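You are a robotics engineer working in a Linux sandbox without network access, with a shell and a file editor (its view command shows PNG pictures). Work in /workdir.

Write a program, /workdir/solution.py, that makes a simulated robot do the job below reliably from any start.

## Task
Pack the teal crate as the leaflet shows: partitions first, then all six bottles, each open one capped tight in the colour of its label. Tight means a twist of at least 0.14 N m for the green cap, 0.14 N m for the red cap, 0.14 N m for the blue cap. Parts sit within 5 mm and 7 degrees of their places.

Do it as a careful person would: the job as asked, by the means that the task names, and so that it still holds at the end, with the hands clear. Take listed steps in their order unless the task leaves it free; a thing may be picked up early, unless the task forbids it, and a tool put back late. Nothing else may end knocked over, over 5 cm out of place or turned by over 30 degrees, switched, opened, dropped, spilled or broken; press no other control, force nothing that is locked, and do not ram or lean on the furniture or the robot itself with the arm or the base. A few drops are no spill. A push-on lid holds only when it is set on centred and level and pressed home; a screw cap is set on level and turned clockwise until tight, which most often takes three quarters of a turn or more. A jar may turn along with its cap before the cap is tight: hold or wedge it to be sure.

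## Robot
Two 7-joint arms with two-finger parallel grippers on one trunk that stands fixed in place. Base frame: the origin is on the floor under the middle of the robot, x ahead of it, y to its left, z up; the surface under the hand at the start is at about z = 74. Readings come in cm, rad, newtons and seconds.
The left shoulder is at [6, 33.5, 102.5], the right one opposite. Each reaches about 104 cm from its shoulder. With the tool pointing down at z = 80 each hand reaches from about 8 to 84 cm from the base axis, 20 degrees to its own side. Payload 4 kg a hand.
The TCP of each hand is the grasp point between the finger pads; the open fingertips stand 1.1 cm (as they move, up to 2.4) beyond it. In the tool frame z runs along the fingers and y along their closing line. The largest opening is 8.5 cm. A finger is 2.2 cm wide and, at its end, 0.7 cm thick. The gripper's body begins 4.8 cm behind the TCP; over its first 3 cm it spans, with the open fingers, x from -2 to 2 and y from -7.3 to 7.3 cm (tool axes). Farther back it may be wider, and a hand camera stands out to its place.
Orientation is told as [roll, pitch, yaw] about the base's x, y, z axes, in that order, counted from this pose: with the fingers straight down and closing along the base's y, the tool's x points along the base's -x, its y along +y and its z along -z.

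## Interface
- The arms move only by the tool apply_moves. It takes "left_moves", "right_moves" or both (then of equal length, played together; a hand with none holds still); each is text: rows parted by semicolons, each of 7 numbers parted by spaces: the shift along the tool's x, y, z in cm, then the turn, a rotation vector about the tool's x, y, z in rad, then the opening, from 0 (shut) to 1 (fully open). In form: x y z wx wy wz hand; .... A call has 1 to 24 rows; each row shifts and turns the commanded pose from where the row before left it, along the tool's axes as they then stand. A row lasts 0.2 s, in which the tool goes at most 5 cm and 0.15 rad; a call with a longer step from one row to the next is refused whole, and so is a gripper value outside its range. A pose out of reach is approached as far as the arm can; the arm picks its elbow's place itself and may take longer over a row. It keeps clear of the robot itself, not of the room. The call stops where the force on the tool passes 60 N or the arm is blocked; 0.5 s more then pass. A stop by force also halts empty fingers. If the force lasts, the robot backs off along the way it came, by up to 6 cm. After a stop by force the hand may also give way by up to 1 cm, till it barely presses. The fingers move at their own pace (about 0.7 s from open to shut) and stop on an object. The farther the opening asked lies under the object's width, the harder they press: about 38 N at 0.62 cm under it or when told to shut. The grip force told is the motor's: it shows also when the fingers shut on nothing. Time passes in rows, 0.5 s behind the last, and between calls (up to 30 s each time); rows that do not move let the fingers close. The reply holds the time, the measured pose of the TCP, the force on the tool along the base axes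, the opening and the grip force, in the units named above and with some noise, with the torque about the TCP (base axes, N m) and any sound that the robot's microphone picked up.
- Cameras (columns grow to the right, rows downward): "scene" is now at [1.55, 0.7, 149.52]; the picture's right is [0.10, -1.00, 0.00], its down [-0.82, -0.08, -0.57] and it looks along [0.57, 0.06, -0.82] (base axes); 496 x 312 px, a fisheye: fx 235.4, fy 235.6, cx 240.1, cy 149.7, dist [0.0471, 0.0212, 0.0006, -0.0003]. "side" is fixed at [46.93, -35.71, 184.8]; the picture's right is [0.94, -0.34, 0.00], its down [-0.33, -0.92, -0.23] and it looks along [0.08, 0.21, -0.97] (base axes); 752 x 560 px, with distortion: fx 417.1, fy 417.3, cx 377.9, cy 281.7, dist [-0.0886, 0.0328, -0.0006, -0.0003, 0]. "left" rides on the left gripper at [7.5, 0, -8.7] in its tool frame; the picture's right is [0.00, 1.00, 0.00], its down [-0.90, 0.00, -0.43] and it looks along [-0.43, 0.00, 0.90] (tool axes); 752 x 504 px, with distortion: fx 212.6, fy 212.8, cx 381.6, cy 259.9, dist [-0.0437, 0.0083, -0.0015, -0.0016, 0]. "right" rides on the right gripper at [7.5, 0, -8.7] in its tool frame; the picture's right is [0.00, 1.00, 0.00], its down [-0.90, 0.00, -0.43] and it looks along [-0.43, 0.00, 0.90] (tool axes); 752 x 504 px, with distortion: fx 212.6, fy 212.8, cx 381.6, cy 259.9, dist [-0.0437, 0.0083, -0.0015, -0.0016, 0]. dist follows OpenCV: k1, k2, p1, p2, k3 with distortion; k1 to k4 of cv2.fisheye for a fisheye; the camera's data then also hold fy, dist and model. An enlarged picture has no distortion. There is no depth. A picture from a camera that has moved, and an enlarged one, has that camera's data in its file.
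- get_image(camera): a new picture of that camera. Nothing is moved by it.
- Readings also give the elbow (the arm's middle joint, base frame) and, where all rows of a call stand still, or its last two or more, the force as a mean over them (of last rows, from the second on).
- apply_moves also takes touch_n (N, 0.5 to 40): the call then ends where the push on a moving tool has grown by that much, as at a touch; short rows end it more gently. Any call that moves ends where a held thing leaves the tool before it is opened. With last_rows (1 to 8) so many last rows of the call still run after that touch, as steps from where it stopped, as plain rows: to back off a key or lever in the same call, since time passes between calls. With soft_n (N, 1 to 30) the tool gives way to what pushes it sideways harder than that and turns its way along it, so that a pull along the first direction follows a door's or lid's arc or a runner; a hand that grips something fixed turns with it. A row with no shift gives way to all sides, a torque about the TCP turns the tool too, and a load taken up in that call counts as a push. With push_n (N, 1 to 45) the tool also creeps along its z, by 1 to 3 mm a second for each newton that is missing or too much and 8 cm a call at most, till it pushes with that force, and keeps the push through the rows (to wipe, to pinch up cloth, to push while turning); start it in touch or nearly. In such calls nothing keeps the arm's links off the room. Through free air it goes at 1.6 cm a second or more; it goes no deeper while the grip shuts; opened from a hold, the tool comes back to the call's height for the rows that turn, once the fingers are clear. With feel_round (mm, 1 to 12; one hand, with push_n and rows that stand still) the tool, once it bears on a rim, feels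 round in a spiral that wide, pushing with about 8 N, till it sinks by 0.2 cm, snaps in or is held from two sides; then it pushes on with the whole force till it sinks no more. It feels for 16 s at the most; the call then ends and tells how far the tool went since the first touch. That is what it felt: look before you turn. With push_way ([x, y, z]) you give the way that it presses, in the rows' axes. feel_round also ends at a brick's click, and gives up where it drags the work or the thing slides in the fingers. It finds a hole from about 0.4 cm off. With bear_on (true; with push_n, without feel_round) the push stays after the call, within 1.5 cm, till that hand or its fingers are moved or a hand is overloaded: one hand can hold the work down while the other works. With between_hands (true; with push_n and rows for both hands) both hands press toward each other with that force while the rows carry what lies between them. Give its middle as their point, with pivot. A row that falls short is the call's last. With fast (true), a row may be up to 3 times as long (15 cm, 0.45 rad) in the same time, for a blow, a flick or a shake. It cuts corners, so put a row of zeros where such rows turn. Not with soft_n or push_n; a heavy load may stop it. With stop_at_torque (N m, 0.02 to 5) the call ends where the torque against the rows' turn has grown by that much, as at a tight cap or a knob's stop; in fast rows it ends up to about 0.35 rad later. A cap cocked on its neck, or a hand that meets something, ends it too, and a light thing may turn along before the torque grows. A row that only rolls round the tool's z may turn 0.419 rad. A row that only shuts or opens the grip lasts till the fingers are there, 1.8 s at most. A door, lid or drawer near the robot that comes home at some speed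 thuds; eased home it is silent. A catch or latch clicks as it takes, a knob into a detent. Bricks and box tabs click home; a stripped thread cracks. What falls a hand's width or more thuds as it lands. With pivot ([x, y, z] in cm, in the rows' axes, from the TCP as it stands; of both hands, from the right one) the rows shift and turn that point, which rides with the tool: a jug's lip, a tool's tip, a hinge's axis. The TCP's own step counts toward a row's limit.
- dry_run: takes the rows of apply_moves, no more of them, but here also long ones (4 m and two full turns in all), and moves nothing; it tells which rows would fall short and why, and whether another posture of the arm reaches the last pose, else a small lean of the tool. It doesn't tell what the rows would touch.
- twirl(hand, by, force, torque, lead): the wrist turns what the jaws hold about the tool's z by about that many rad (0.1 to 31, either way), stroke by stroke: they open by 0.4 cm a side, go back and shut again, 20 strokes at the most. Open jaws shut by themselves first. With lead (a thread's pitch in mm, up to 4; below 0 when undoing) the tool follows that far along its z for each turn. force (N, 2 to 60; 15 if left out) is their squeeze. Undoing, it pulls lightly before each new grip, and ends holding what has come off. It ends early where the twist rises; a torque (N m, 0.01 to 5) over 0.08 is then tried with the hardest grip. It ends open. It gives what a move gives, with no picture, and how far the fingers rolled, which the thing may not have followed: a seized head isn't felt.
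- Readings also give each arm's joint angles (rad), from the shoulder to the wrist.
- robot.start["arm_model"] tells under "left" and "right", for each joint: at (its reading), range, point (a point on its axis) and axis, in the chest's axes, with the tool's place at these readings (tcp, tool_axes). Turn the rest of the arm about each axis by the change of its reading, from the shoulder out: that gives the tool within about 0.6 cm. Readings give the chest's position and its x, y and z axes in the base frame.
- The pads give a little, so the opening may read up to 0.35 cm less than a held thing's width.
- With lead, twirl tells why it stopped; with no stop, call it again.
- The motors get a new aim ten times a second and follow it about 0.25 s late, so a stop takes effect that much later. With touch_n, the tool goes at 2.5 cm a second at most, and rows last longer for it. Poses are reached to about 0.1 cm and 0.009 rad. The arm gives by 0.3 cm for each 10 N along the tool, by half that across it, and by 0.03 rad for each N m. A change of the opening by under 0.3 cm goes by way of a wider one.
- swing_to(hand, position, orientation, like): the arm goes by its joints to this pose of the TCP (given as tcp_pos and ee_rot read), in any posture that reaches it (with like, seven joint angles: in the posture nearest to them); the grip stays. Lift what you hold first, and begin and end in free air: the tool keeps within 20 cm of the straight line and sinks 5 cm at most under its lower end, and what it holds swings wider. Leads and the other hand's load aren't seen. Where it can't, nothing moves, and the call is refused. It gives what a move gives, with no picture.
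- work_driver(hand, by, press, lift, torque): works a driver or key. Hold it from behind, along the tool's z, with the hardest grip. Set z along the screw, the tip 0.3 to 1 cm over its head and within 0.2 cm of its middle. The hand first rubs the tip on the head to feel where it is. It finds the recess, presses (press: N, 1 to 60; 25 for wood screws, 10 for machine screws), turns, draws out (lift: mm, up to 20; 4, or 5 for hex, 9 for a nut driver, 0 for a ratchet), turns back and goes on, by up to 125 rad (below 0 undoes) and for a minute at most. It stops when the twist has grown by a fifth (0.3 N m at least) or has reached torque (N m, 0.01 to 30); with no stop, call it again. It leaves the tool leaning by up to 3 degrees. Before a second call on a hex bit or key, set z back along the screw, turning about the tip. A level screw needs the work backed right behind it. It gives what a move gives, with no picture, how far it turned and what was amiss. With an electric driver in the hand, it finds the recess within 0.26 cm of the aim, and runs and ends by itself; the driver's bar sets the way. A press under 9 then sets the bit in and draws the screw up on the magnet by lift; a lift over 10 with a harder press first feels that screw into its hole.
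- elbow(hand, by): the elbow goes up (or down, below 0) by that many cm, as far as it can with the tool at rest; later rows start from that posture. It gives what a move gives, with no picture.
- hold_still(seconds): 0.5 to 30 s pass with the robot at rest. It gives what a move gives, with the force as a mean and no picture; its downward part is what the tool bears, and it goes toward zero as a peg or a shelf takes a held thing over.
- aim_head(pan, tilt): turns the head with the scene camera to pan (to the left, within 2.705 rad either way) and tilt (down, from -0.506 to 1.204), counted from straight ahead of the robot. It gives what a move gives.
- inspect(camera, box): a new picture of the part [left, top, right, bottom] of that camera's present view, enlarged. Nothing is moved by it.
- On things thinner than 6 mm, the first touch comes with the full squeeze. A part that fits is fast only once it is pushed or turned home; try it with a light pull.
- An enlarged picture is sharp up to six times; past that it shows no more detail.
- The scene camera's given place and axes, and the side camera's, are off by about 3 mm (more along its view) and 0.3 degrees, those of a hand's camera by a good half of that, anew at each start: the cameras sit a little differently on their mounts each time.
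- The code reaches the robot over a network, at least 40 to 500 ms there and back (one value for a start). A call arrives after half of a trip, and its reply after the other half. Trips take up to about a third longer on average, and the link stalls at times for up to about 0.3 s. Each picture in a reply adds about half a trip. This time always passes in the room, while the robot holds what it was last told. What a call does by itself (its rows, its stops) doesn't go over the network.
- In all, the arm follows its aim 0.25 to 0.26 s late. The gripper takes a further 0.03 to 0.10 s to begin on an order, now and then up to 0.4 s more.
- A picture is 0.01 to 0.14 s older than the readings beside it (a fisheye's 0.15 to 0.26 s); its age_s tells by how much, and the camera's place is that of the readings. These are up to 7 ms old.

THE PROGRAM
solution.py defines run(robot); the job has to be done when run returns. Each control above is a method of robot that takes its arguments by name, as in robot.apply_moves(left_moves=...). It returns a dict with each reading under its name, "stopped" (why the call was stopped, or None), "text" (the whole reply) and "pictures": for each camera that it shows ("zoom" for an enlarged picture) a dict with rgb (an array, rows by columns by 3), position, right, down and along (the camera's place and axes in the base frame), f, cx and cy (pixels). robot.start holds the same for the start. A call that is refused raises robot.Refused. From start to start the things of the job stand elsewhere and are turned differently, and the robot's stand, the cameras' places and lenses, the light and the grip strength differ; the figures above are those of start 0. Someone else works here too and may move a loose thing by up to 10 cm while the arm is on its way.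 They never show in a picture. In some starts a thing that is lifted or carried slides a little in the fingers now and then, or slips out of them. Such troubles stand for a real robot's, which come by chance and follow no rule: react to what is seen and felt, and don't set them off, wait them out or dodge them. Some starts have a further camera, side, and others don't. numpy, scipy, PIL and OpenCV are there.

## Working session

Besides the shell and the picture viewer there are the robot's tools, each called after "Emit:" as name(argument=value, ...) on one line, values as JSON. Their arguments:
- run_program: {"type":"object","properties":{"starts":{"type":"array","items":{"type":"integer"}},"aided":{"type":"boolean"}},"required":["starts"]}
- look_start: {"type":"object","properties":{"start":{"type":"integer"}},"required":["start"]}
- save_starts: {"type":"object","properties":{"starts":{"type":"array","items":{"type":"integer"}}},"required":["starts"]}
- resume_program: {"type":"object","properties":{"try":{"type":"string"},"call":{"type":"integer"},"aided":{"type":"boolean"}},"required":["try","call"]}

Start 0 reads:
time_s: 0.0
left_tcp_pos: [43.68, 14.3, 106.93]
left_ee_rot: [0.0, 0.0, 0.0]
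left_ft_force: [0.1, 0.4, 0.8]
left_torque: [-0.03, -0.01, -0.05]
left_grip_width: 8.52
left_gripper_force: 0.0
left_joint angles: [0.08, 0.311, -0.524, 1.457, 0.155, 1.415, 2.534]
left_elbow: [18.64, 32.35, 142.46]
right_tcp_pos: [47.59, -26.31, 107.88]
right_ee_rot: [0.0, 0.0, -0.001]
right_ft_force: [0.0, -0.6, 0.4]
right_torque: [0.0, -0.03, 0.0]
right_grip_width: 8.51
right_gripper_force: 0.0
right_joint angles: [-0.623, 0.6, -1.396, 1.417, 0.59, 1.599, 2.423]
right_elbow: [24.33, -47.26, 137.59]
chest position: [0.0, 0.01, 102.49]
chest axes: [[1.0, -0.0002, 0.0], [0.0002, 1.0, 0.0], [0.0, 0.0, 1.0]]
head pan, tilt: [0.099, 0.963]
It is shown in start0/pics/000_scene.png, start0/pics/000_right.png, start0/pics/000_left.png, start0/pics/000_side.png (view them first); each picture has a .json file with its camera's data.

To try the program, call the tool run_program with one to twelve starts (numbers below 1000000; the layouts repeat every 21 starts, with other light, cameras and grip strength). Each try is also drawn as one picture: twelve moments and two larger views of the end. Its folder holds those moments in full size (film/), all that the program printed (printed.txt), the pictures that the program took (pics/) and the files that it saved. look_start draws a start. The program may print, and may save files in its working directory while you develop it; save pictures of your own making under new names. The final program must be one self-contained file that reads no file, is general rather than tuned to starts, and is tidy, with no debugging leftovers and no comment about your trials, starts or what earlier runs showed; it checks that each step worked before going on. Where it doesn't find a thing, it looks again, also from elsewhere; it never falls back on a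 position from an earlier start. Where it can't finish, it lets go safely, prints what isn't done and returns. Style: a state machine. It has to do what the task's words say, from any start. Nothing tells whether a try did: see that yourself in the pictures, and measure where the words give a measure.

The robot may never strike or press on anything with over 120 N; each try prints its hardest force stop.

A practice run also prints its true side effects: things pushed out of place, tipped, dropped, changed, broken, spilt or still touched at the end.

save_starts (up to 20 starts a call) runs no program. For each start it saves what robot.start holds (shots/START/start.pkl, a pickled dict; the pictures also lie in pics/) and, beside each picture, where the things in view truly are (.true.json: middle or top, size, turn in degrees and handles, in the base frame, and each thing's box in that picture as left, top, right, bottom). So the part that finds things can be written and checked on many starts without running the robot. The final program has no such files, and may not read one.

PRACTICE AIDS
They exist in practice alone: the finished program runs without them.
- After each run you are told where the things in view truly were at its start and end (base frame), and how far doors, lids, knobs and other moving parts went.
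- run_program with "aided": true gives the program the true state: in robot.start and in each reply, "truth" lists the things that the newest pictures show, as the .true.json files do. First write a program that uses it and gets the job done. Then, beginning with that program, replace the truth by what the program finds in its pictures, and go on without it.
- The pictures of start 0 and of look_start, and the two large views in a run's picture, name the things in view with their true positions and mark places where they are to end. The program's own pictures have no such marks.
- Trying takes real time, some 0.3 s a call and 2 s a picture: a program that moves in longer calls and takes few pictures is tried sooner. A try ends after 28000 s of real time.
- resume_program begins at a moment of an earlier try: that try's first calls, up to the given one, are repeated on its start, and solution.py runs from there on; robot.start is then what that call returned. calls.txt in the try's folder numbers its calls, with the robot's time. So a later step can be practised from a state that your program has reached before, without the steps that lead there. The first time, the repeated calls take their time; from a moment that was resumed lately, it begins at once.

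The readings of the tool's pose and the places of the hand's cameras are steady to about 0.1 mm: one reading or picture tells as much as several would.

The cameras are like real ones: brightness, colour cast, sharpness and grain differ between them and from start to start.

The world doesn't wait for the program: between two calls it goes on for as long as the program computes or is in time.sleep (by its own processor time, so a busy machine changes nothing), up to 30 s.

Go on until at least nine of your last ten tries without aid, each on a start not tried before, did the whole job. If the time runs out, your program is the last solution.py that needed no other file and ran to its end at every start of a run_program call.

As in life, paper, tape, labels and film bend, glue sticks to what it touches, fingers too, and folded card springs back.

```bash
cd /workdir; ls -laR . | head -60; cat start0/pics/*.json; nproc; free -g; python3 -c "import cv2, scipy, numpy; print(cv2.__version__, scipy.__version__, numpy.__version__)"; python3 --version; pip list 2>/dev/null
```

```text
.:
total 16
drwxr-xr-x  4 agent agent 4096 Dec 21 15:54 .
drwxr-xr-x 22 root  root  4096 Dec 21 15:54 ..
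drwxr-xr-x  2 agent agent 4096 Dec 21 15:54 pics
drwxr-xr-x  3 agent agent 4096 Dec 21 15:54 start0

./pics:
total 8
drwxr-xr-x 2 agent agent 4096 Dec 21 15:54 .
drwxr-xr-x 4 agent agent 4096 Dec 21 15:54 ..

./start0:
total 12
drwxr-xr-x 3 agent agent 4096 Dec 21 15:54 .
drwxr-xr-x 4 agent agent 4096 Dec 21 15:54 ..
drwxr-xr-x 2 agent agent 4096 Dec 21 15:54 pics

./start0/pics:
total 1648
drwxr-xr-x 2 agent agent   4096 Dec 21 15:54 .
drwxr-xr-x 3 agent agent   4096 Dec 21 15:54 ..
-rw-r--r-- 1 agent agent    271 Jan  1  1970 000_left.json
-rw-r--r-- 1 agent agent 453451 Jan  1  1970 000_left.png
-rw-r--r-- 1 agent agent    272 Jan  1  1970 000_right.json
-rw-r--r-- 1 agent agent 449199 Jan  1  1970 000_right.png
-rw-r--r-- 1 agent agent    268 Jan  1  1970 000_scene.json
-rw-r--r-- 1 agent agent 235301 Jan  1  1970 000_scene.png
-rw-r--r-- 1 agent agent    276 Jan  1  1970 000_side.json
-rw-r--r-- 1 agent agent 517791 Jan  1  1970 000_side.png
{"position": [36.19, 14.4, 115.6], "right": [0.0007, 1.0, 0.0011], "down": [0.9025, -0.0011, 0.4308], "along": [0.4308, 0.0007, -0.9025], "f": 212.6, "cx": 381.6, "cy": 259.9, "fy": 212.8, "dist": [-0.0437, 0.0083, -0.0015, -0.0016, 0], "model": "radial", "age_s": 0.022}{"position": [40.11, -26.29, 116.63], "right": [0.001, 1.0, 0.002], "down": [0.9022, -0.0017, 0.4312], "along": [0.4312, 0.0013, -0.9022], "f": 212.6, "cx": 381.6, "cy": 259.9, "fy": 212.8, "dist": [-0.0437, 0.0083, -0.0015, -0.0016, 0], "model": "radial", "age_s": 0.049}{"position": [1.55, 0.7, 149.52], "right": [0.0983, -0.9952, 0.0], "down": [-0.8174, -0.0808, -0.5704], "along": [0.5677, 0.0561, -0.8213], "f": 235.4, "cx": 240.1, "cy": 149.7, "fy": 235.6, "dist": [0.0471, 0.0212, 0.0006, -0.0003], "model": "fisheye", "age_s": 0.21}{"position": [46.93, -35.71,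 184.8], "right": [0.9421, -0.3352, 0.0], "down": [-0.3264, -0.9174, -0.2277], "along": [0.0763, 0.2145, -0.9737], "f": 417.1, "cx": 377.9, "cy": 281.7, "fy": 417.3, "dist": [-0.0886, 0.0328, -0.0006, -0.0003, 0], "model": "radial", "age_s": 0.043}2
               total        used        free      shared  buff/cache   available
Mem:               3           0           3           0           0           3
Swap:              0           0           0
4.12.0 1.16.1 2.3.5
Python 3.13.15
```

View /workdir/start0/pics/000_scene.png

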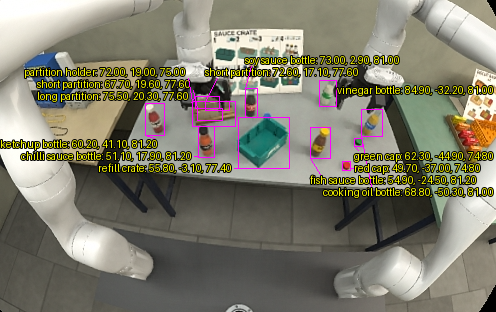

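View /workdir/start0/pics/000_side.png

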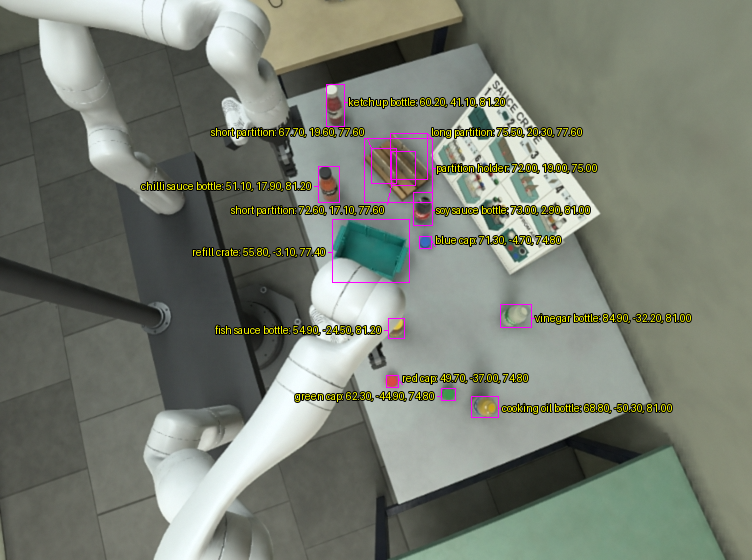

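View /workdir/start0/pics/000_left.png

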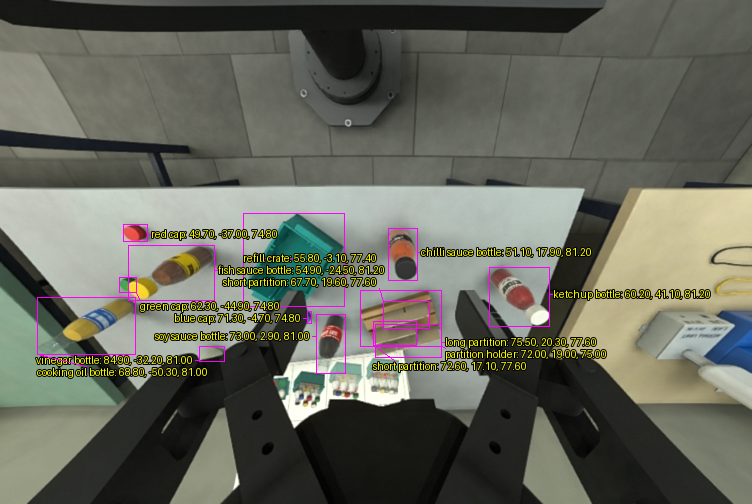

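View /workdir/start0/pics/000_right.png

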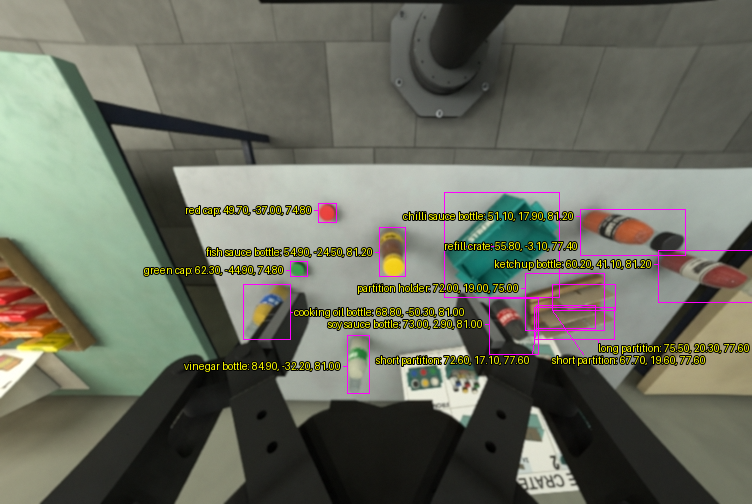

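Emit:
save_starts(starts=[0,1,2,3,4,5,6,7,8,9,10])

```text
shots/0: start.pkl, pics/000_scene.true.json, pics/000_right.true.json, pics/000_left.true.json, pics/000_side.true.json
shots/1: start.pkl, pics/000_scene.true.json, pics/000_right.true.json, pics/000_left.true.json, pics/000_side.true.json
shots/2: start.pkl, pics/000_scene.true.json, pics/000_right.true.json, pics/000_left.true.json, pics/000_side.true.json
shots/3: start.pkl, pics/000_scene.true.json, pics/000_right.true.json, pics/000_left.true.json, pics/000_side.true.json
shots/4: start.pkl, pics/000_scene.true.json, pics/000_right.true.json, pics/000_left.true.json, pics/000_side.true.json
shots/5: start.pkl, pics/000_scene.true.json, pics/000_right.true.json, pics/000_left.true.json, pics/000_side.true.json
shots/6: start.pkl, pics/000_scene.true.json, pics/000_right.true.json, pics/000_left.true.json, pics/000_side.true.json
shots/7: start.pkl, pics/000_scene.true.json, pics/000_right.true.json, pics/000_left.true.json, pics/000_side.true.json
shots/8: start.pkl, pics/000_scene.true.json, pics/000_right.true.json, pics/000_left.true.json, pics/000_side.true.json
shots/9: start.pkl, pics/000_scene.true.json, pics/000_right.true.json, pics/000_left.true.json, pics/000_side.true.json
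shots/10: start.pkl, pics/000_scene.true.json, pics/000_right.true.json, pics/000_left.true.json, pics/000_side.true.json
```

```bash
cd /workdir; cat > solution.py <<'EOF'
import numpy as np, pickle
from PIL import Image
def run(robot):
    s = robot.start
    print({k:(v if k not in('pictures',) else {c:list(p.keys()) for c,p in v.items()}) for k,v in s.items()})
    print([m for m in dir(robot) if not m.startswith('_')])
    r = robot.inspect(camera='scene', box=[205,22,310,100])
    print(r['text'])
    r = robot.inspect(camera='scene', box=[208,25,262,65])
    r = robot.inspect(camera='scene', box=[255,25,309,65])
    r = robot.inspect(camera='scene', box=[208,55,262,95])
    r = robot.inspect(camera='scene', box=[255,55,309,95])
    r = robot.inspect(camera='side', box=[420,70,610,280])
    r = robot.inspect(camera='side', box=[320,120,450,290])
    r = robot.inspect(camera='left', box=[350,280,450,360])
    r = robot.inspect(camera='right', box=[440,185,570,300])
EOF
```

```text
(no output)
```

Emit:
run_program(starts=[0], aided=true)

```text
start 0: the program ran to its end; ended at 2 s after 9 calls; force stops 0; side effects: none; picture: runs/002_start0/film.png
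truly, at the start (base frame, cm): refill crate middle [55.8, -3.1, 77.4], turned 141.0 degrees; long partition middle [75.5, 20.3, 77.6], turned -70.0 degrees; short partition middle [67.7, 19.6, 77.6], turned -70.0 degrees; short partition middle [72.6, 17.1, 77.6], turned -70.0 degrees; ketchup bottle middle [60.2, 41.1, 81.2], turned 128.0 degrees; fish sauce bottle middle [54.9, -24.5, 81.2], turned 137.0 degrees; chilli sauce bottle middle [51.1, 17.9, 81.2], turned -31.0 degrees; vinegar bottle middle [84.9, -32.2, 81.0], turned -37.0 degrees; soy sauce bottle middle [73.0, 2.9, 81.0], turned -70.0 degrees; cooking oil bottle middle [68.8, -50.3, 81.0], turned 22.0 degrees; green cap middle [62.3, -44.9, 74.8], turned -9.0 degrees; red cap middle [49.7, -37.0, 74.8], turned 55.0 degrees; blue cap middle [71.3, -4.7, 74.8], turned -30.0 degrees; partition holder middle [72.0, 19.0, 75.0], turned -70.0 degrees
truly, at the end (base frame, cm): refill crate middle [55.8, -3.1, 77.4], turned 141.0 degrees; long partition middle [75.5, 20.3, 77.6], turned -70.0 degrees; short partition middle [67.7, 19.6, 77.6], turned -70.0 degrees; short partition middle [72.6, 17.1, 77.6], turned -70.0 degrees; ketchup bottle middle [60.2, 41.1, 81.2], turned 128.0 degrees; fish sauce bottle middle [54.9, -24.5, 81.2], turned 137.0 degrees; chilli sauce bottle middle [51.1, 17.9, 81.2], turned -31.0 degrees; vinegar bottle middle [84.9, -32.2, 81.0], turned -37.0 degrees; soy sauce bottle middle [73.0, 2.9, 81.0], turned -70.0 degrees; cooking oil bottle middle [68.8, -50.3, 81.0], turned 22.0 degrees; green cap middle [62.3, -44.9, 74.8], turned -9.0 degrees; red cap middle [49.7, -37.0, 74.8], turned 55.0 degrees; blue cap middle [71.3, -4.7, 74.8], turned -30.0 degrees; partition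 holder middle [72.0, 19.0, 75.0], turned -70.0 degrees
-9.0, 'tilt': 0, 'foot_top_z': [74.0, 75.6]}, {'name': 'red cap', 'centre': [49.7, -37.0, 74.8], 'size': [3.2, 3.2, 1.6], 'yaw': 55.0, 'tilt': 0, 'foot_top_z': [74.0, 75.6]}, {'name': 'blue cap', 'centre': [71.3, -4.7, 74.8], 'size': [3.2, 3.2, 1.6], 'yaw': -30.0, 'tilt': 0, 'foot_top_z': [74.0, 75.6]}, {'name': 'partition holder', 'centre': [72.0, 19.0, 75.0], 'size': [17.0, 11.0, 2.0], 'yaw': -70.0, 'tilt': 0, 'foot_top_z': [74.0, 76.0]}], 'pictures': {'scene': ['position', 'right', 'down', 'along', 'f', 'cx', 'cy', 'fy', 'dist', 'model', 'age_s', 'rgb'], 'right': ['position', 'right', 'down', 'along', 'f', 'cx', 'cy', 'fy', 'dist', 'model', 'age_s', 'rgb'], 'left': ['position', 'right', 'down', 'along', 'f', 'cx', 'cy', 'fy', 'dist', 'model', 'age_s', 'rgb'], 'side': ['position', 'right', 'down', 'along', 'f', 'cx', 'cy', 'fy', 'dist', 'model', 'age_s', 'rgb']}, 'arm_model': {'left': {'at': [0.08098, 0.31015, -0.52273, 1.45735, 0.15481, 1.41511, 2.53474], 'range': [[-3.05433, 3.05433], [-2.19911, 2.19911], [-3.05433, 3.05433], [0.03491, 2.53073], [-3.05433, 3.05433], [-2.04204, 2.04204], [-3.05433, 3.05433]], 'point': [[6.0, 33.0, -12.84], [6.04, 33.54, 0.0], [12.49, 33.65, 20.03], [18.55, 32.61, 40.17], [35.11, 20.33, 37.03], [43.7, 14.35, 35.39], [43.69, 14.33, 18.65]], 'axis': [[0.0, 0.0, -1.0], [0.0809, 0.9967, 0.0], [0.3042, -0.0247, 0.9523], [0.544, 0.8251, -0.1524], [0.8114, -0.5636, -0.1549], [0.5705, 0.8213, 0.0], [0.0001, -0.0001, -1.0]], 'slides': [False, False, False, False, False, False, False], 'tcp': [43.69, 14.33, 4.44], 'tool_axes': [[-1.0, 0.0002, -0.0001], [0.0002, 1.0, -0.0001], [0.0001, -0.0001, -1.0]]}, 'right': {'at': [-0.62238, 0.60022, -1.39609, 1.41756, 0.59027, 1.59872, 2.42252], 'range':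 [[-3.05433, 3.05433], [-2.19911, 2.19911], [-3.05433, 3.05433], [0.03491, 2.53073], [-3.05433, 3.05433], [-2.04204, 2.04204], [-3.05433, 3.05433]], 'point': [[6.0, -33.0, -12.84], [5.69, -33.44, 0.0], [14.97, -40.88, 17.36], [24.27, -47.42, 35.08], [39.6, -33.31, 36.03], [47.56, -26.33, 36.34], [47.56, -26.31, 19.59]], 'axis': [[0.0, 0.0, 1.0], [0.5829, 0.8125, 0.0], [-0.4589, 0.3293, -0.8252], [-0.559, 0.615, 0.5562], [-0.7526, -0.6579, -0.0289], [-0.6581, 0.7529, -0.0001], [-0.0008, -0.0006, 1.0]], 'slides': [False, False, False, False, False, False, False], 'tcp': [47.57, -26.3, 5.39], 'tool_axes': [[-1.0, 0.0008, -0.0008], [0.0008, 1.0, 0.0006], [0.0008, 0.0006, -1.0]]}}}
['Refused', 'start']
4.24 times; it has an f, cx and cy of its own
```

```bash
cd /workdir; ls shots/0 shots/0/pics; cat shots/0/pics/000_scene.true.json; echo; cat shots/0/pics/000_side.true.json
```

```text
shots/0:
pics
start.pkl

shots/0/pics:
000_left.json
000_left.png
000_left.true.json
000_right.json
000_right.png
000_right.true.json
000_scene.json
000_scene.png
000_scene.true.json
000_side.json
000_side.png
000_side.true.json
{"time_s": 0.0, "things": [{"name": "refill crate", "centre": [55.8, -3.1, 77.4], "size": [19.0, 11.4, 6.8], "yaw": 141.0, "tilt": 0, "foot_top_z": [74.0, 80.8], "box": [238, 117, 289, 168]}, {"name": "long partition", "centre": [75.5, 20.3, 77.6], "size": [15.6, 0.3, 6.0], "yaw": -70.0, "tilt": 0, "foot_top_z": [74.6, 80.6], "box": [195, 96, 219, 108]}, {"name": "short partition", "centre": [67.7, 19.6, 77.6], "size": [10.2, 0.3, 6.0], "yaw": -70.0, "tilt": 0, "foot_top_z": [74.6, 80.6], "box": [197, 108, 222, 120]}, {"name": "short partition", "centre": [72.6, 17.1, 77.6], "size": [10.2, 0.3, 6.0], "yaw": -70.0, "tilt": 0, "foot_top_z": [74.6, 80.6], "box": [205, 101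, 229, 110]}, {"name": "ketchup bottle", "centre": [60.2, 41.1, 81.2], "size": [4.6, 4.6, 14.3], "yaw": 128.0, "tilt": 0, "foot_top_z": [74.0, 88.3], "box": [145, 103, 164, 135]}, {"name": "fish sauce bottle", "centre": [54.9, -24.5, 81.2], "size": [4.6, 4.6, 14.3], "yaw": 137.0, "tilt": 0, "foot_top_z": [74.0, 88.3], "box": [310, 127, 330, 158]}, {"name": "chilli sauce bottle", "centre": [51.1, 17.9, 81.2], "size": [4.6, 4.6, 14.3], "yaw": -31.0, "tilt": 0, "foot_top_z": [74.0, 88.3], "box": [198, 126, 214, 157]}, {"name": "vinegar bottle", "centre": [84.9, -32.2, 81.0], "size": [4.6, 4.6, 14.0], "yaw": -37.0, "tilt": 0, "foot_top_z": [74.0, 88.0], "box": [319, 80, 336, 106]}, {"name": "soy sauce bottle", "centre": [73.0, 2.9, 81.0], "size": [4.6, 4.6, 14.0], "yaw": -70.0, "tilt": 0, "foot_top_z": [74.0, 88.0], "box": [245, 88, 257, 117]}, {"name": "cooking oil bottle", "centre": [68.8, -50.3, 81.0], "size": [4.6, 4.6, 14.0], "yaw": 22.0, "tilt": 0, "foot_top_z": [74.0, 88.0], "box": [361, 109, 382, 136]}, {"name": "green cap", "centre": [62.3, -44.9, 74.8], "size": [3.2, 3.2, 1.6], "yaw": -9.0, "tilt": 0, "foot_top_z": [74.0, 75.6], "box": [354, 138, 362, 146]}, {"name": "red cap", "centre": [49.7, -37.0, 74.8], "size": [3.2, 3.2, 1.6], "yaw": 55.0, "tilt": 0, "foot_top_z": [74.0, 75.6], "box": [342, 161, 350, 170]}, {"name": "blue cap", "centre": [71.3, -4.7, 74.8], "size": [3.2, 3.2, 1.6], "yaw": -30.0, "tilt": 0, "foot_top_z": [74.0, 75.6]}, {"name": "partition holder", "centre": [72.0, 19.0, 75.0], "size": [17.0, 11.0, 2.0], "yaw": -70.0, "tilt": 0, "foot_top_z": [74.0, 76.0], "box": [192, 101, 235, 126]}]}
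{"time_s": 0.0, "things": [{"name": "refill crate", "centre": [55.8, -3.1, 77.4], "size": [19.0, 11.4, 6.8], "yaw": 141.0, "tilt": 0, "foot_top_z": [74.0, 80.8], "box": [332, 219, 409, 282]}, {"name": "long partition", "centre": [75.5, 20.3, 77.6], "size": [15.6, 0.3, 6.0], "yaw": -70.0, "tilt": 0, "foot_top_z": [74.6, 80.6], "box": [390, 133, 427, 179]}, {"name": "short partition", "centre": [67.7, 19.6, 77.6], "size": [10.2, 0.3, 6.0], "yaw": -70.0, "tilt": 0, "foot_top_z": [74.6, 80.6], "box": [371, 148, 396, 183]}, {"name": "short partition", "centre": [72.6, 17.1, 77.6], "size": [10.2, 0.3, 6.0], "yaw": -70.0, "tilt": 0, "foot_top_z": [74.6, 80.6], "box": [391, 151, 415, 185]}, {"name": "ketchup bottle", "centre": [60.2, 41.1, 81.2], "size": [4.6, 4.6, 14.3], "yaw": 128.0, "tilt": 0, "foot_top_z": [74.0, 88.3], "box": [326, 84, 344, 126]}, {"name": "fish sauce bottle", "centre": [54.9, -24.5, 81.2], "size": [4.6, 4.6, 14.3], "yaw": 137.0, "tilt": 0, "foot_top_z": [74.0, 88.3], "box": [388, 318, 404, 338]}, {"name": "chilli sauce bottle", "centre": [51.1, 17.9, 81.2], "size": [4.6, 4.6, 14.3], "yaw": -31.0, "tilt": 0, "foot_top_z": [74.0, 88.3], "box": [318, 166, 339, 202]}, {"name": "vinegar bottle", "centre": [84.9, -32.2, 81.0], "size": [4.6, 4.6, 14.0], "yaw": -37.0, "tilt": 0, "foot_top_z": [74.0, 88.0], "box": [500, 304, 531, 327]}, {"name": "soy sauce bottle", "centre": [73.0, 2.9, 81.0], "size": [4.6, 4.6, 14.0], "yaw": -70.0, "tilt": 0, "foot_top_z": [74.0, 88.0], "box": [413, 192, 432, 225]}, {"name": "cooking oil bottle", "centre": [68.8, -50.3, 81.0], "size": [4.6, 4.6, 14.0], "yaw": 22.0, "tilt": 0, "foot_top_z": [74.0, 88.0], "box": [471, 396, 498, 417]}, {"name": "green cap", "centre": [62.3, -44.9, 74.8], "size": [3.2, 3.2, 1.6], "yaw": -9.0, "tilt":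 0, "foot_top_z": [74.0, 75.6], "box": [441, 388, 455, 400]}, {"name": "red cap", "centre": [49.7, -37.0, 74.8], "size": [3.2, 3.2, 1.6], "yaw": 55.0, "tilt": 0, "foot_top_z": [74.0, 75.6], "box": [386, 375, 398, 387]}, {"name": "blue cap", "centre": [71.3, -4.7, 74.8], "size": [3.2, 3.2, 1.6], "yaw": -30.0, "tilt": 0, "foot_top_z": [74.0, 75.6], "box": [419, 236, 431, 248]}, {"name": "partition holder", "centre": [72.0, 19.0, 75.0], "size": [17.0, 11.0, 2.0], "yaw": -70.0, "tilt": 0, "foot_top_z": [74.0, 76.0], "box": [364, 138, 432, 202]}]}
```

```bash
cd /workdir; ls -R runs/002_start0; head -c 2500 runs/002_start0/printed.txt; cat runs/002_start0/calls.txt; cat runs/002_start0/pics/001*.json
```

```text
runs/002_start0:
calls.txt
film
film.png
pics
printed.txt
solution.py

runs/002_start0/film:
00_0s.png
01_0s.png
02_0s.png
03_0s.png
04_0s.png
05_0s.png
06_2s.png
07_2s.png
08_2s.png
09_2s.png
10_2s.png
11_2s.png

runs/002_start0/pics:
000_left.json
000_left.png
000_right.json
000_right.png
000_scene.json
000_scene.png
000_side.json
000_side.png
001_zoom.json
001_zoom.png
002_zoom.json
002_zoom.png
003_zoom.json
003_zoom.png
004_zoom.json
004_zoom.png
005_zoom.json
005_zoom.png
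006_zoom.json
006_zoom.png
007_zoom.json
007_zoom.png
008_zoom.json
008_zoom.png
009_zoom.json
009_zoom.png
{'stopped': None, 'text': 'time_s: 0.0\nleft_tcp_pos: [43.68, 14.3, 106.93]\nleft_ee_rot: [0.0, 0.0, 0.0]\nleft_ft_force: [0.1, 0.4, 0.8]\nleft_torque: [-0.03, -0.01, -0.05]\nleft_grip_width: 8.52\nleft_gripper_force: 0.0\nleft_joint angles: [0.08, 0.311, -0.524, 1.457, 0.155, 1.415, 2.534]\nleft_elbow: [18.64, 32.35, 142.46]\nright_tcp_pos: [47.59, -26.31, 107.88]\nright_ee_rot: [0.0, 0.0, -0.001]\nright_ft_force: [0.0, -0.6, 0.4]\nright_torque: [0.0, -0.03, 0.0]\nright_grip_width: 8.51\nright_gripper_force: 0.0\nright_joint angles: [-0.623, 0.6, -1.396, 1.417, 0.59, 1.599, 2.423]\nright_elbow: [24.33, -47.26, 137.59]\nchest position: [0.0, 0.01, 102.49]\nchest axes: [[1.0, -0.0002, 0.0], [0.0002, 1.0, 0.0], [0.0, 0.0, 1.0]]\nhead pan, tilt: [0.099, 0.963]', 'time_s': 0.0, 'left_tcp_pos': [43.68, 14.3, 106.93], 'left_ee_rot': [0.0, 0.0, 0.0], 'left_ft_force': [0.1, 0.4, 0.8], 'left_torque': [-0.03, -0.01, -0.05], 'left_grip_width': 8.52, 'left_gripper_force': 0.0, 'left_joint angles': [0.08, 0.311, -0.524, 1.457, 0.155, 1.415, 2.534], 'left_elbow': [18.64, 32.35, 142.46], 'right_tcp_pos': [47.59, -26.31, 107.88], 'right_ee_rot': [0.0, 0.0, -0.001], 'right_ft_force': [0.0, -0.6, 0.4], 'right_torque': [0.0, -0.03, 0.0], 'right_grip_width': 8.51, 'right_gripper_force': 0.0, 'right_joint angles': [-0.623, 0.6, -1.396, 1.417, 0.59, 1.599, 2.423], 'right_elbow': [24.33, -47.26, 137.59], 'chest position': [0.0, 0.01, 102.49], 'chest axes': [[1.0, -0.0002, 0.0], [0.0002, 1.0, 0.0], [0.0, 0.0, 1.0]], 'head pan, tilt': [0.099, 0.963], 'truth': [{'name': 'refill crate', 'centre': [55.8, -3.1, 77.4], 'size': [19.0, 11.4, 6.8], 'yaw': 141.0, 'tilt': 0, 'foot_top_z': [74.0, 80.8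]}, {'name': 'long partition', 'centre': [75.5, 20.3, 77.6], 'size': [15.6, 0.3, 6.0], 'yaw': -70.0, 'tilt': 0, 'foot_top_z': [74.6, 80.6]}, {'name': 'short partition', 'centre': [67.7, 19.6, 77.6], 'size': [10.2, 0.3, 6.0], 'yaw': -70.0, 'tilt': 0, 'foot_top_z': [74.6, 80.6]}, {'name': 'short partition', 'centre': [72.6, 17.1, 77.6], 'size': [10.2, 0.3, 6.0], 'yaw': -70.0, 'tilt': 0, 'foot_top_z': [74.6, 80.6]}, {'name': 'ketchup bottle', 'centre': [60.2, 41.1, 81.2], 'size': [4.6, 4.6, 14.3], 'yaw': 128.0, 'tilt': 0, 'foot_top_z': [74.0, 88.3]}, {'name': 'fish sauce bottle', 'centre': [54.9, -24.5, 81.2], 'size': [4.6, 4.6, 14.3], 'yaw': 137.0, 'tilt': 0, 'foot_top_z': [74.0, 88.3]}, {'name': 'chilli sauce bottle', 'centre': [51.1, 17.9, 81.2], 'size': [4.6, 4.6, 14.3], 'yaw': -31.0, 'tilt': 01 0.1 s inspect
2 0.3 s inspect
3 0.6 s inspect
4 0.8 s inspect
5 1.0 s inspect
6 1.2 s inspect
7 1.4 s inspect
8 1.8 s inspect
9 2.0 s inspect
{"position": [1.55, 0.71, 149.52], "right": [0.0986, -0.9951, 0.0], "down": [-0.8173, -0.081, -0.5704], "along": [0.5677, 0.0562, -0.8213], "f": 998.1, "cx": 163.4, "cy": 657.9, "age_s": 0.217}
```

View /workdir/runs/002_start0/film.png

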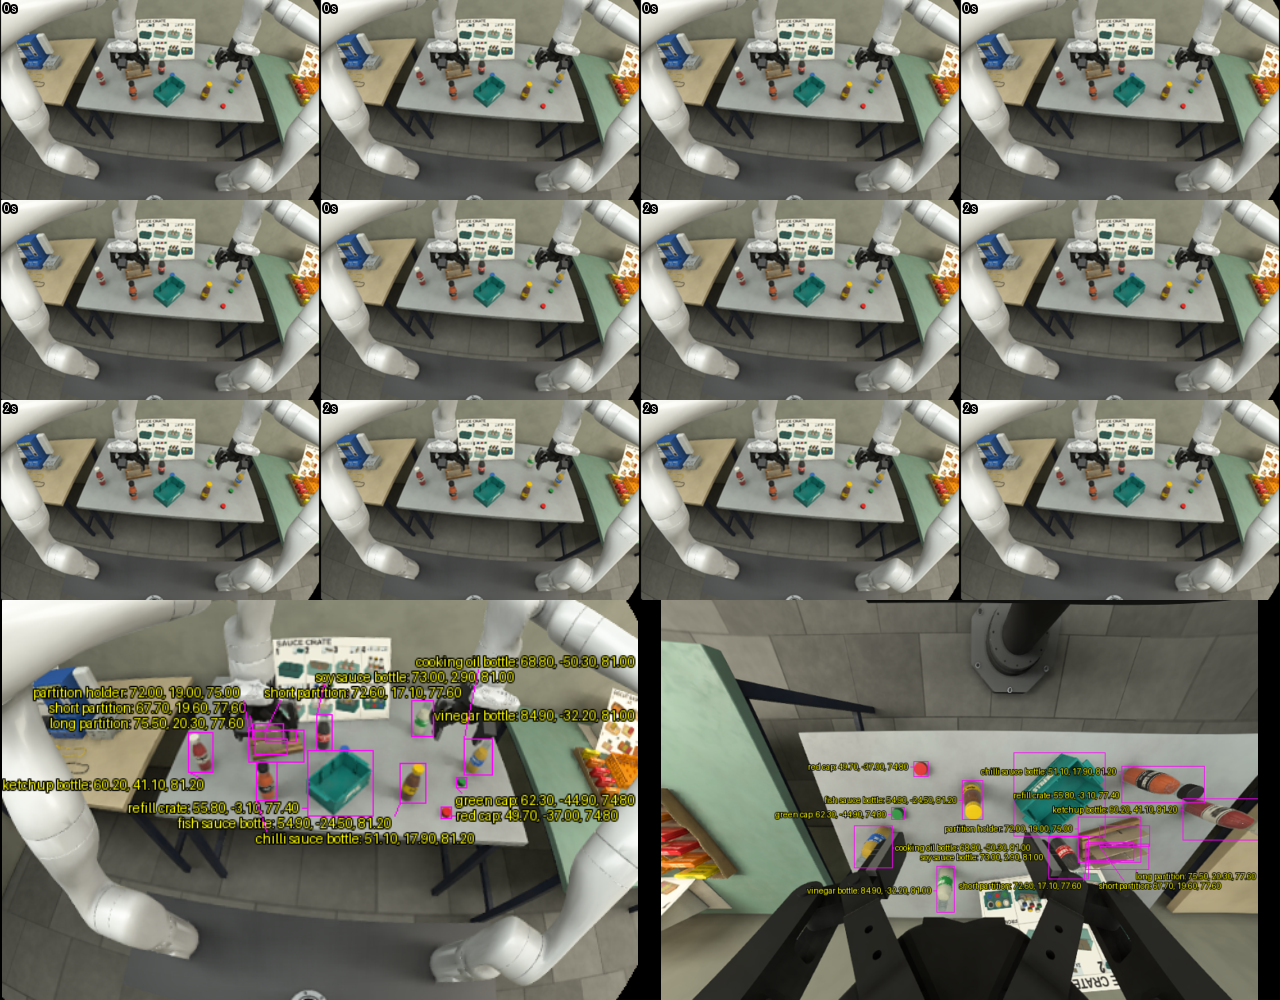

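View /workdir/runs/002_start0/pics/001_zoom.png

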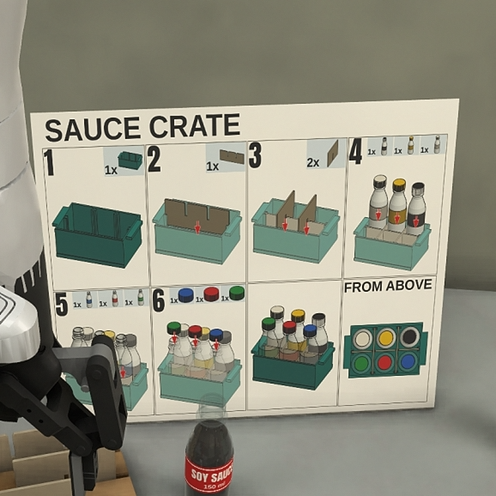

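View /workdir/runs/002_start0/pics/006_zoom.png

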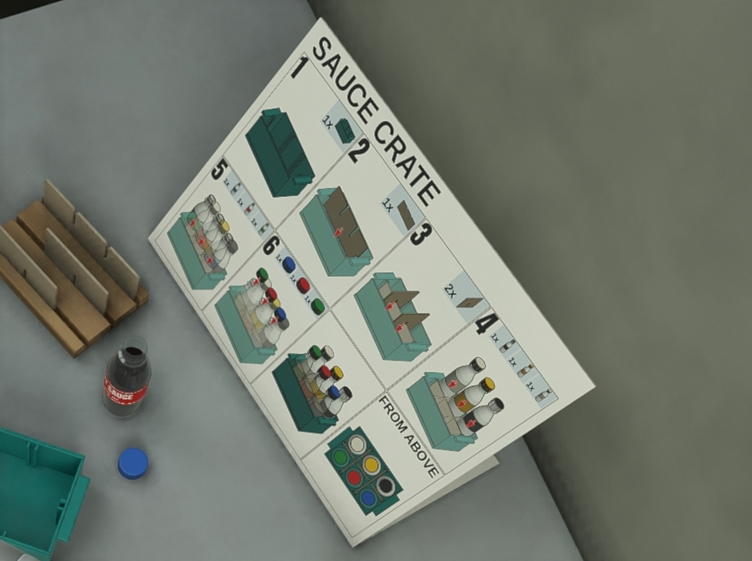

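View /workdir/runs/002_start0/pics/007_zoom.png

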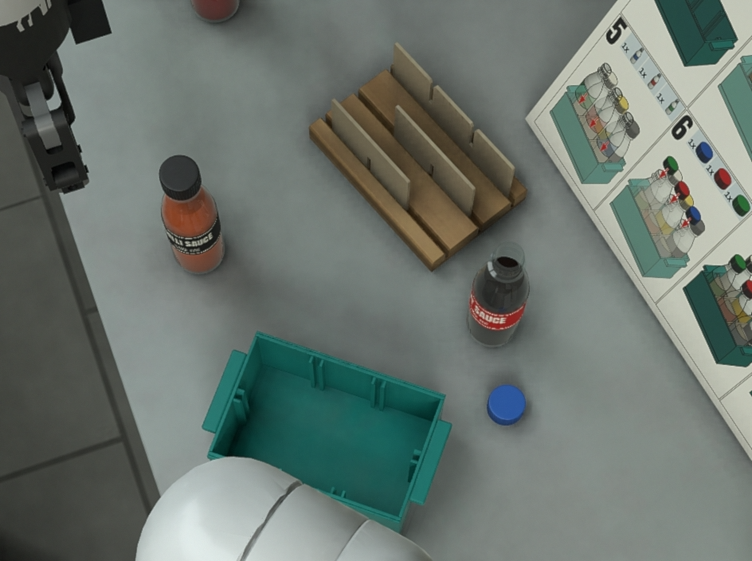

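View /workdir/runs/002_start0/pics/008_zoom.png

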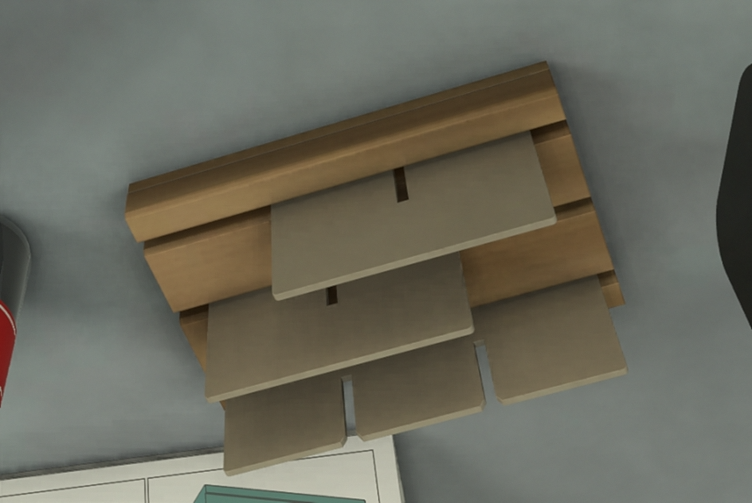

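View /workdir/runs/002_start0/pics/009_zoom.png

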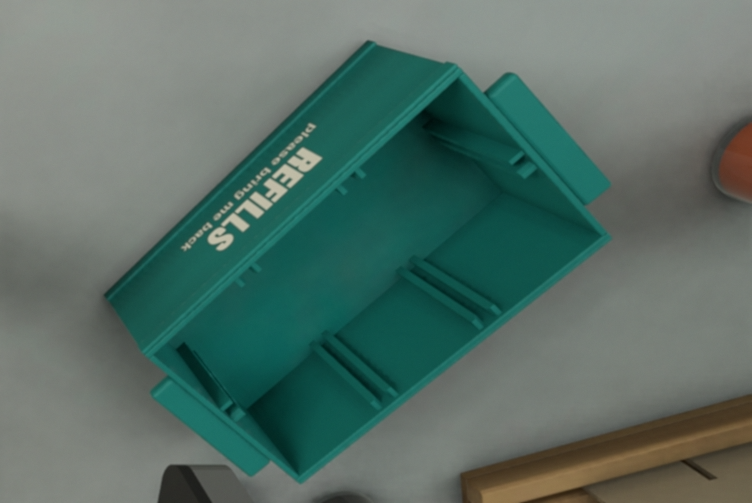

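```bash
cd /workdir; python3 -c "
from PIL import Image
ims=[Image.open(f'runs/002_start0/pics/00{i}_zoom.png') for i in (2,3,4,5)]
print([i.size for i in ims])
W=sum(i.size[0] for i in ims[:2]);H=ims[0].size[1]+ims[2].size[1]
o=Image.new('RGB',(W,H))
o.paste(ims[0],(0,0));o.paste(ims[1],(ims[0].size[0],0));o.paste(ims[2],(0,ims[0].size[1]));o.paste(ims[3],(ims[0].size[0],ims[0].size[1]))
o=o.resize((int(W*1.5),int(H*1.5)),Image.LANCZOS)
o.save('pics/leaf0.png')
import glob
ims=[Image.open(f'shots/{i}/pics/000_scene.png') for i in range(11)]
print([i.size for i in ims])
o=Image.new('RGB',(500*3,320*4))
for k,i in enumerate(ims): o.paste(i,(500*(k%3),320*(k//3)))
o.save('pics/scenes.png')
"; ls shots/*/pics/*side.png
```

```text
[(496, 496), (496, 496), (496, 496), (496, 496)]
[(496, 312), (496, 312), (496, 312), (496, 312), (496, 312), (496, 312), (496, 312), (496, 312), (496, 312), (496, 312), (496, 312)]
shots/0/pics/000_side.png
shots/1/pics/000_side.png
shots/10/pics/000_side.png
shots/2/pics/000_side.png
shots/3/pics/000_side.png
shots/4/pics/000_side.png
shots/5/pics/000_side.png
shots/6/pics/000_side.png
shots/7/pics/000_side.png
shots/8/pics/000_side.png
shots/9/pics/000_side.png
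```

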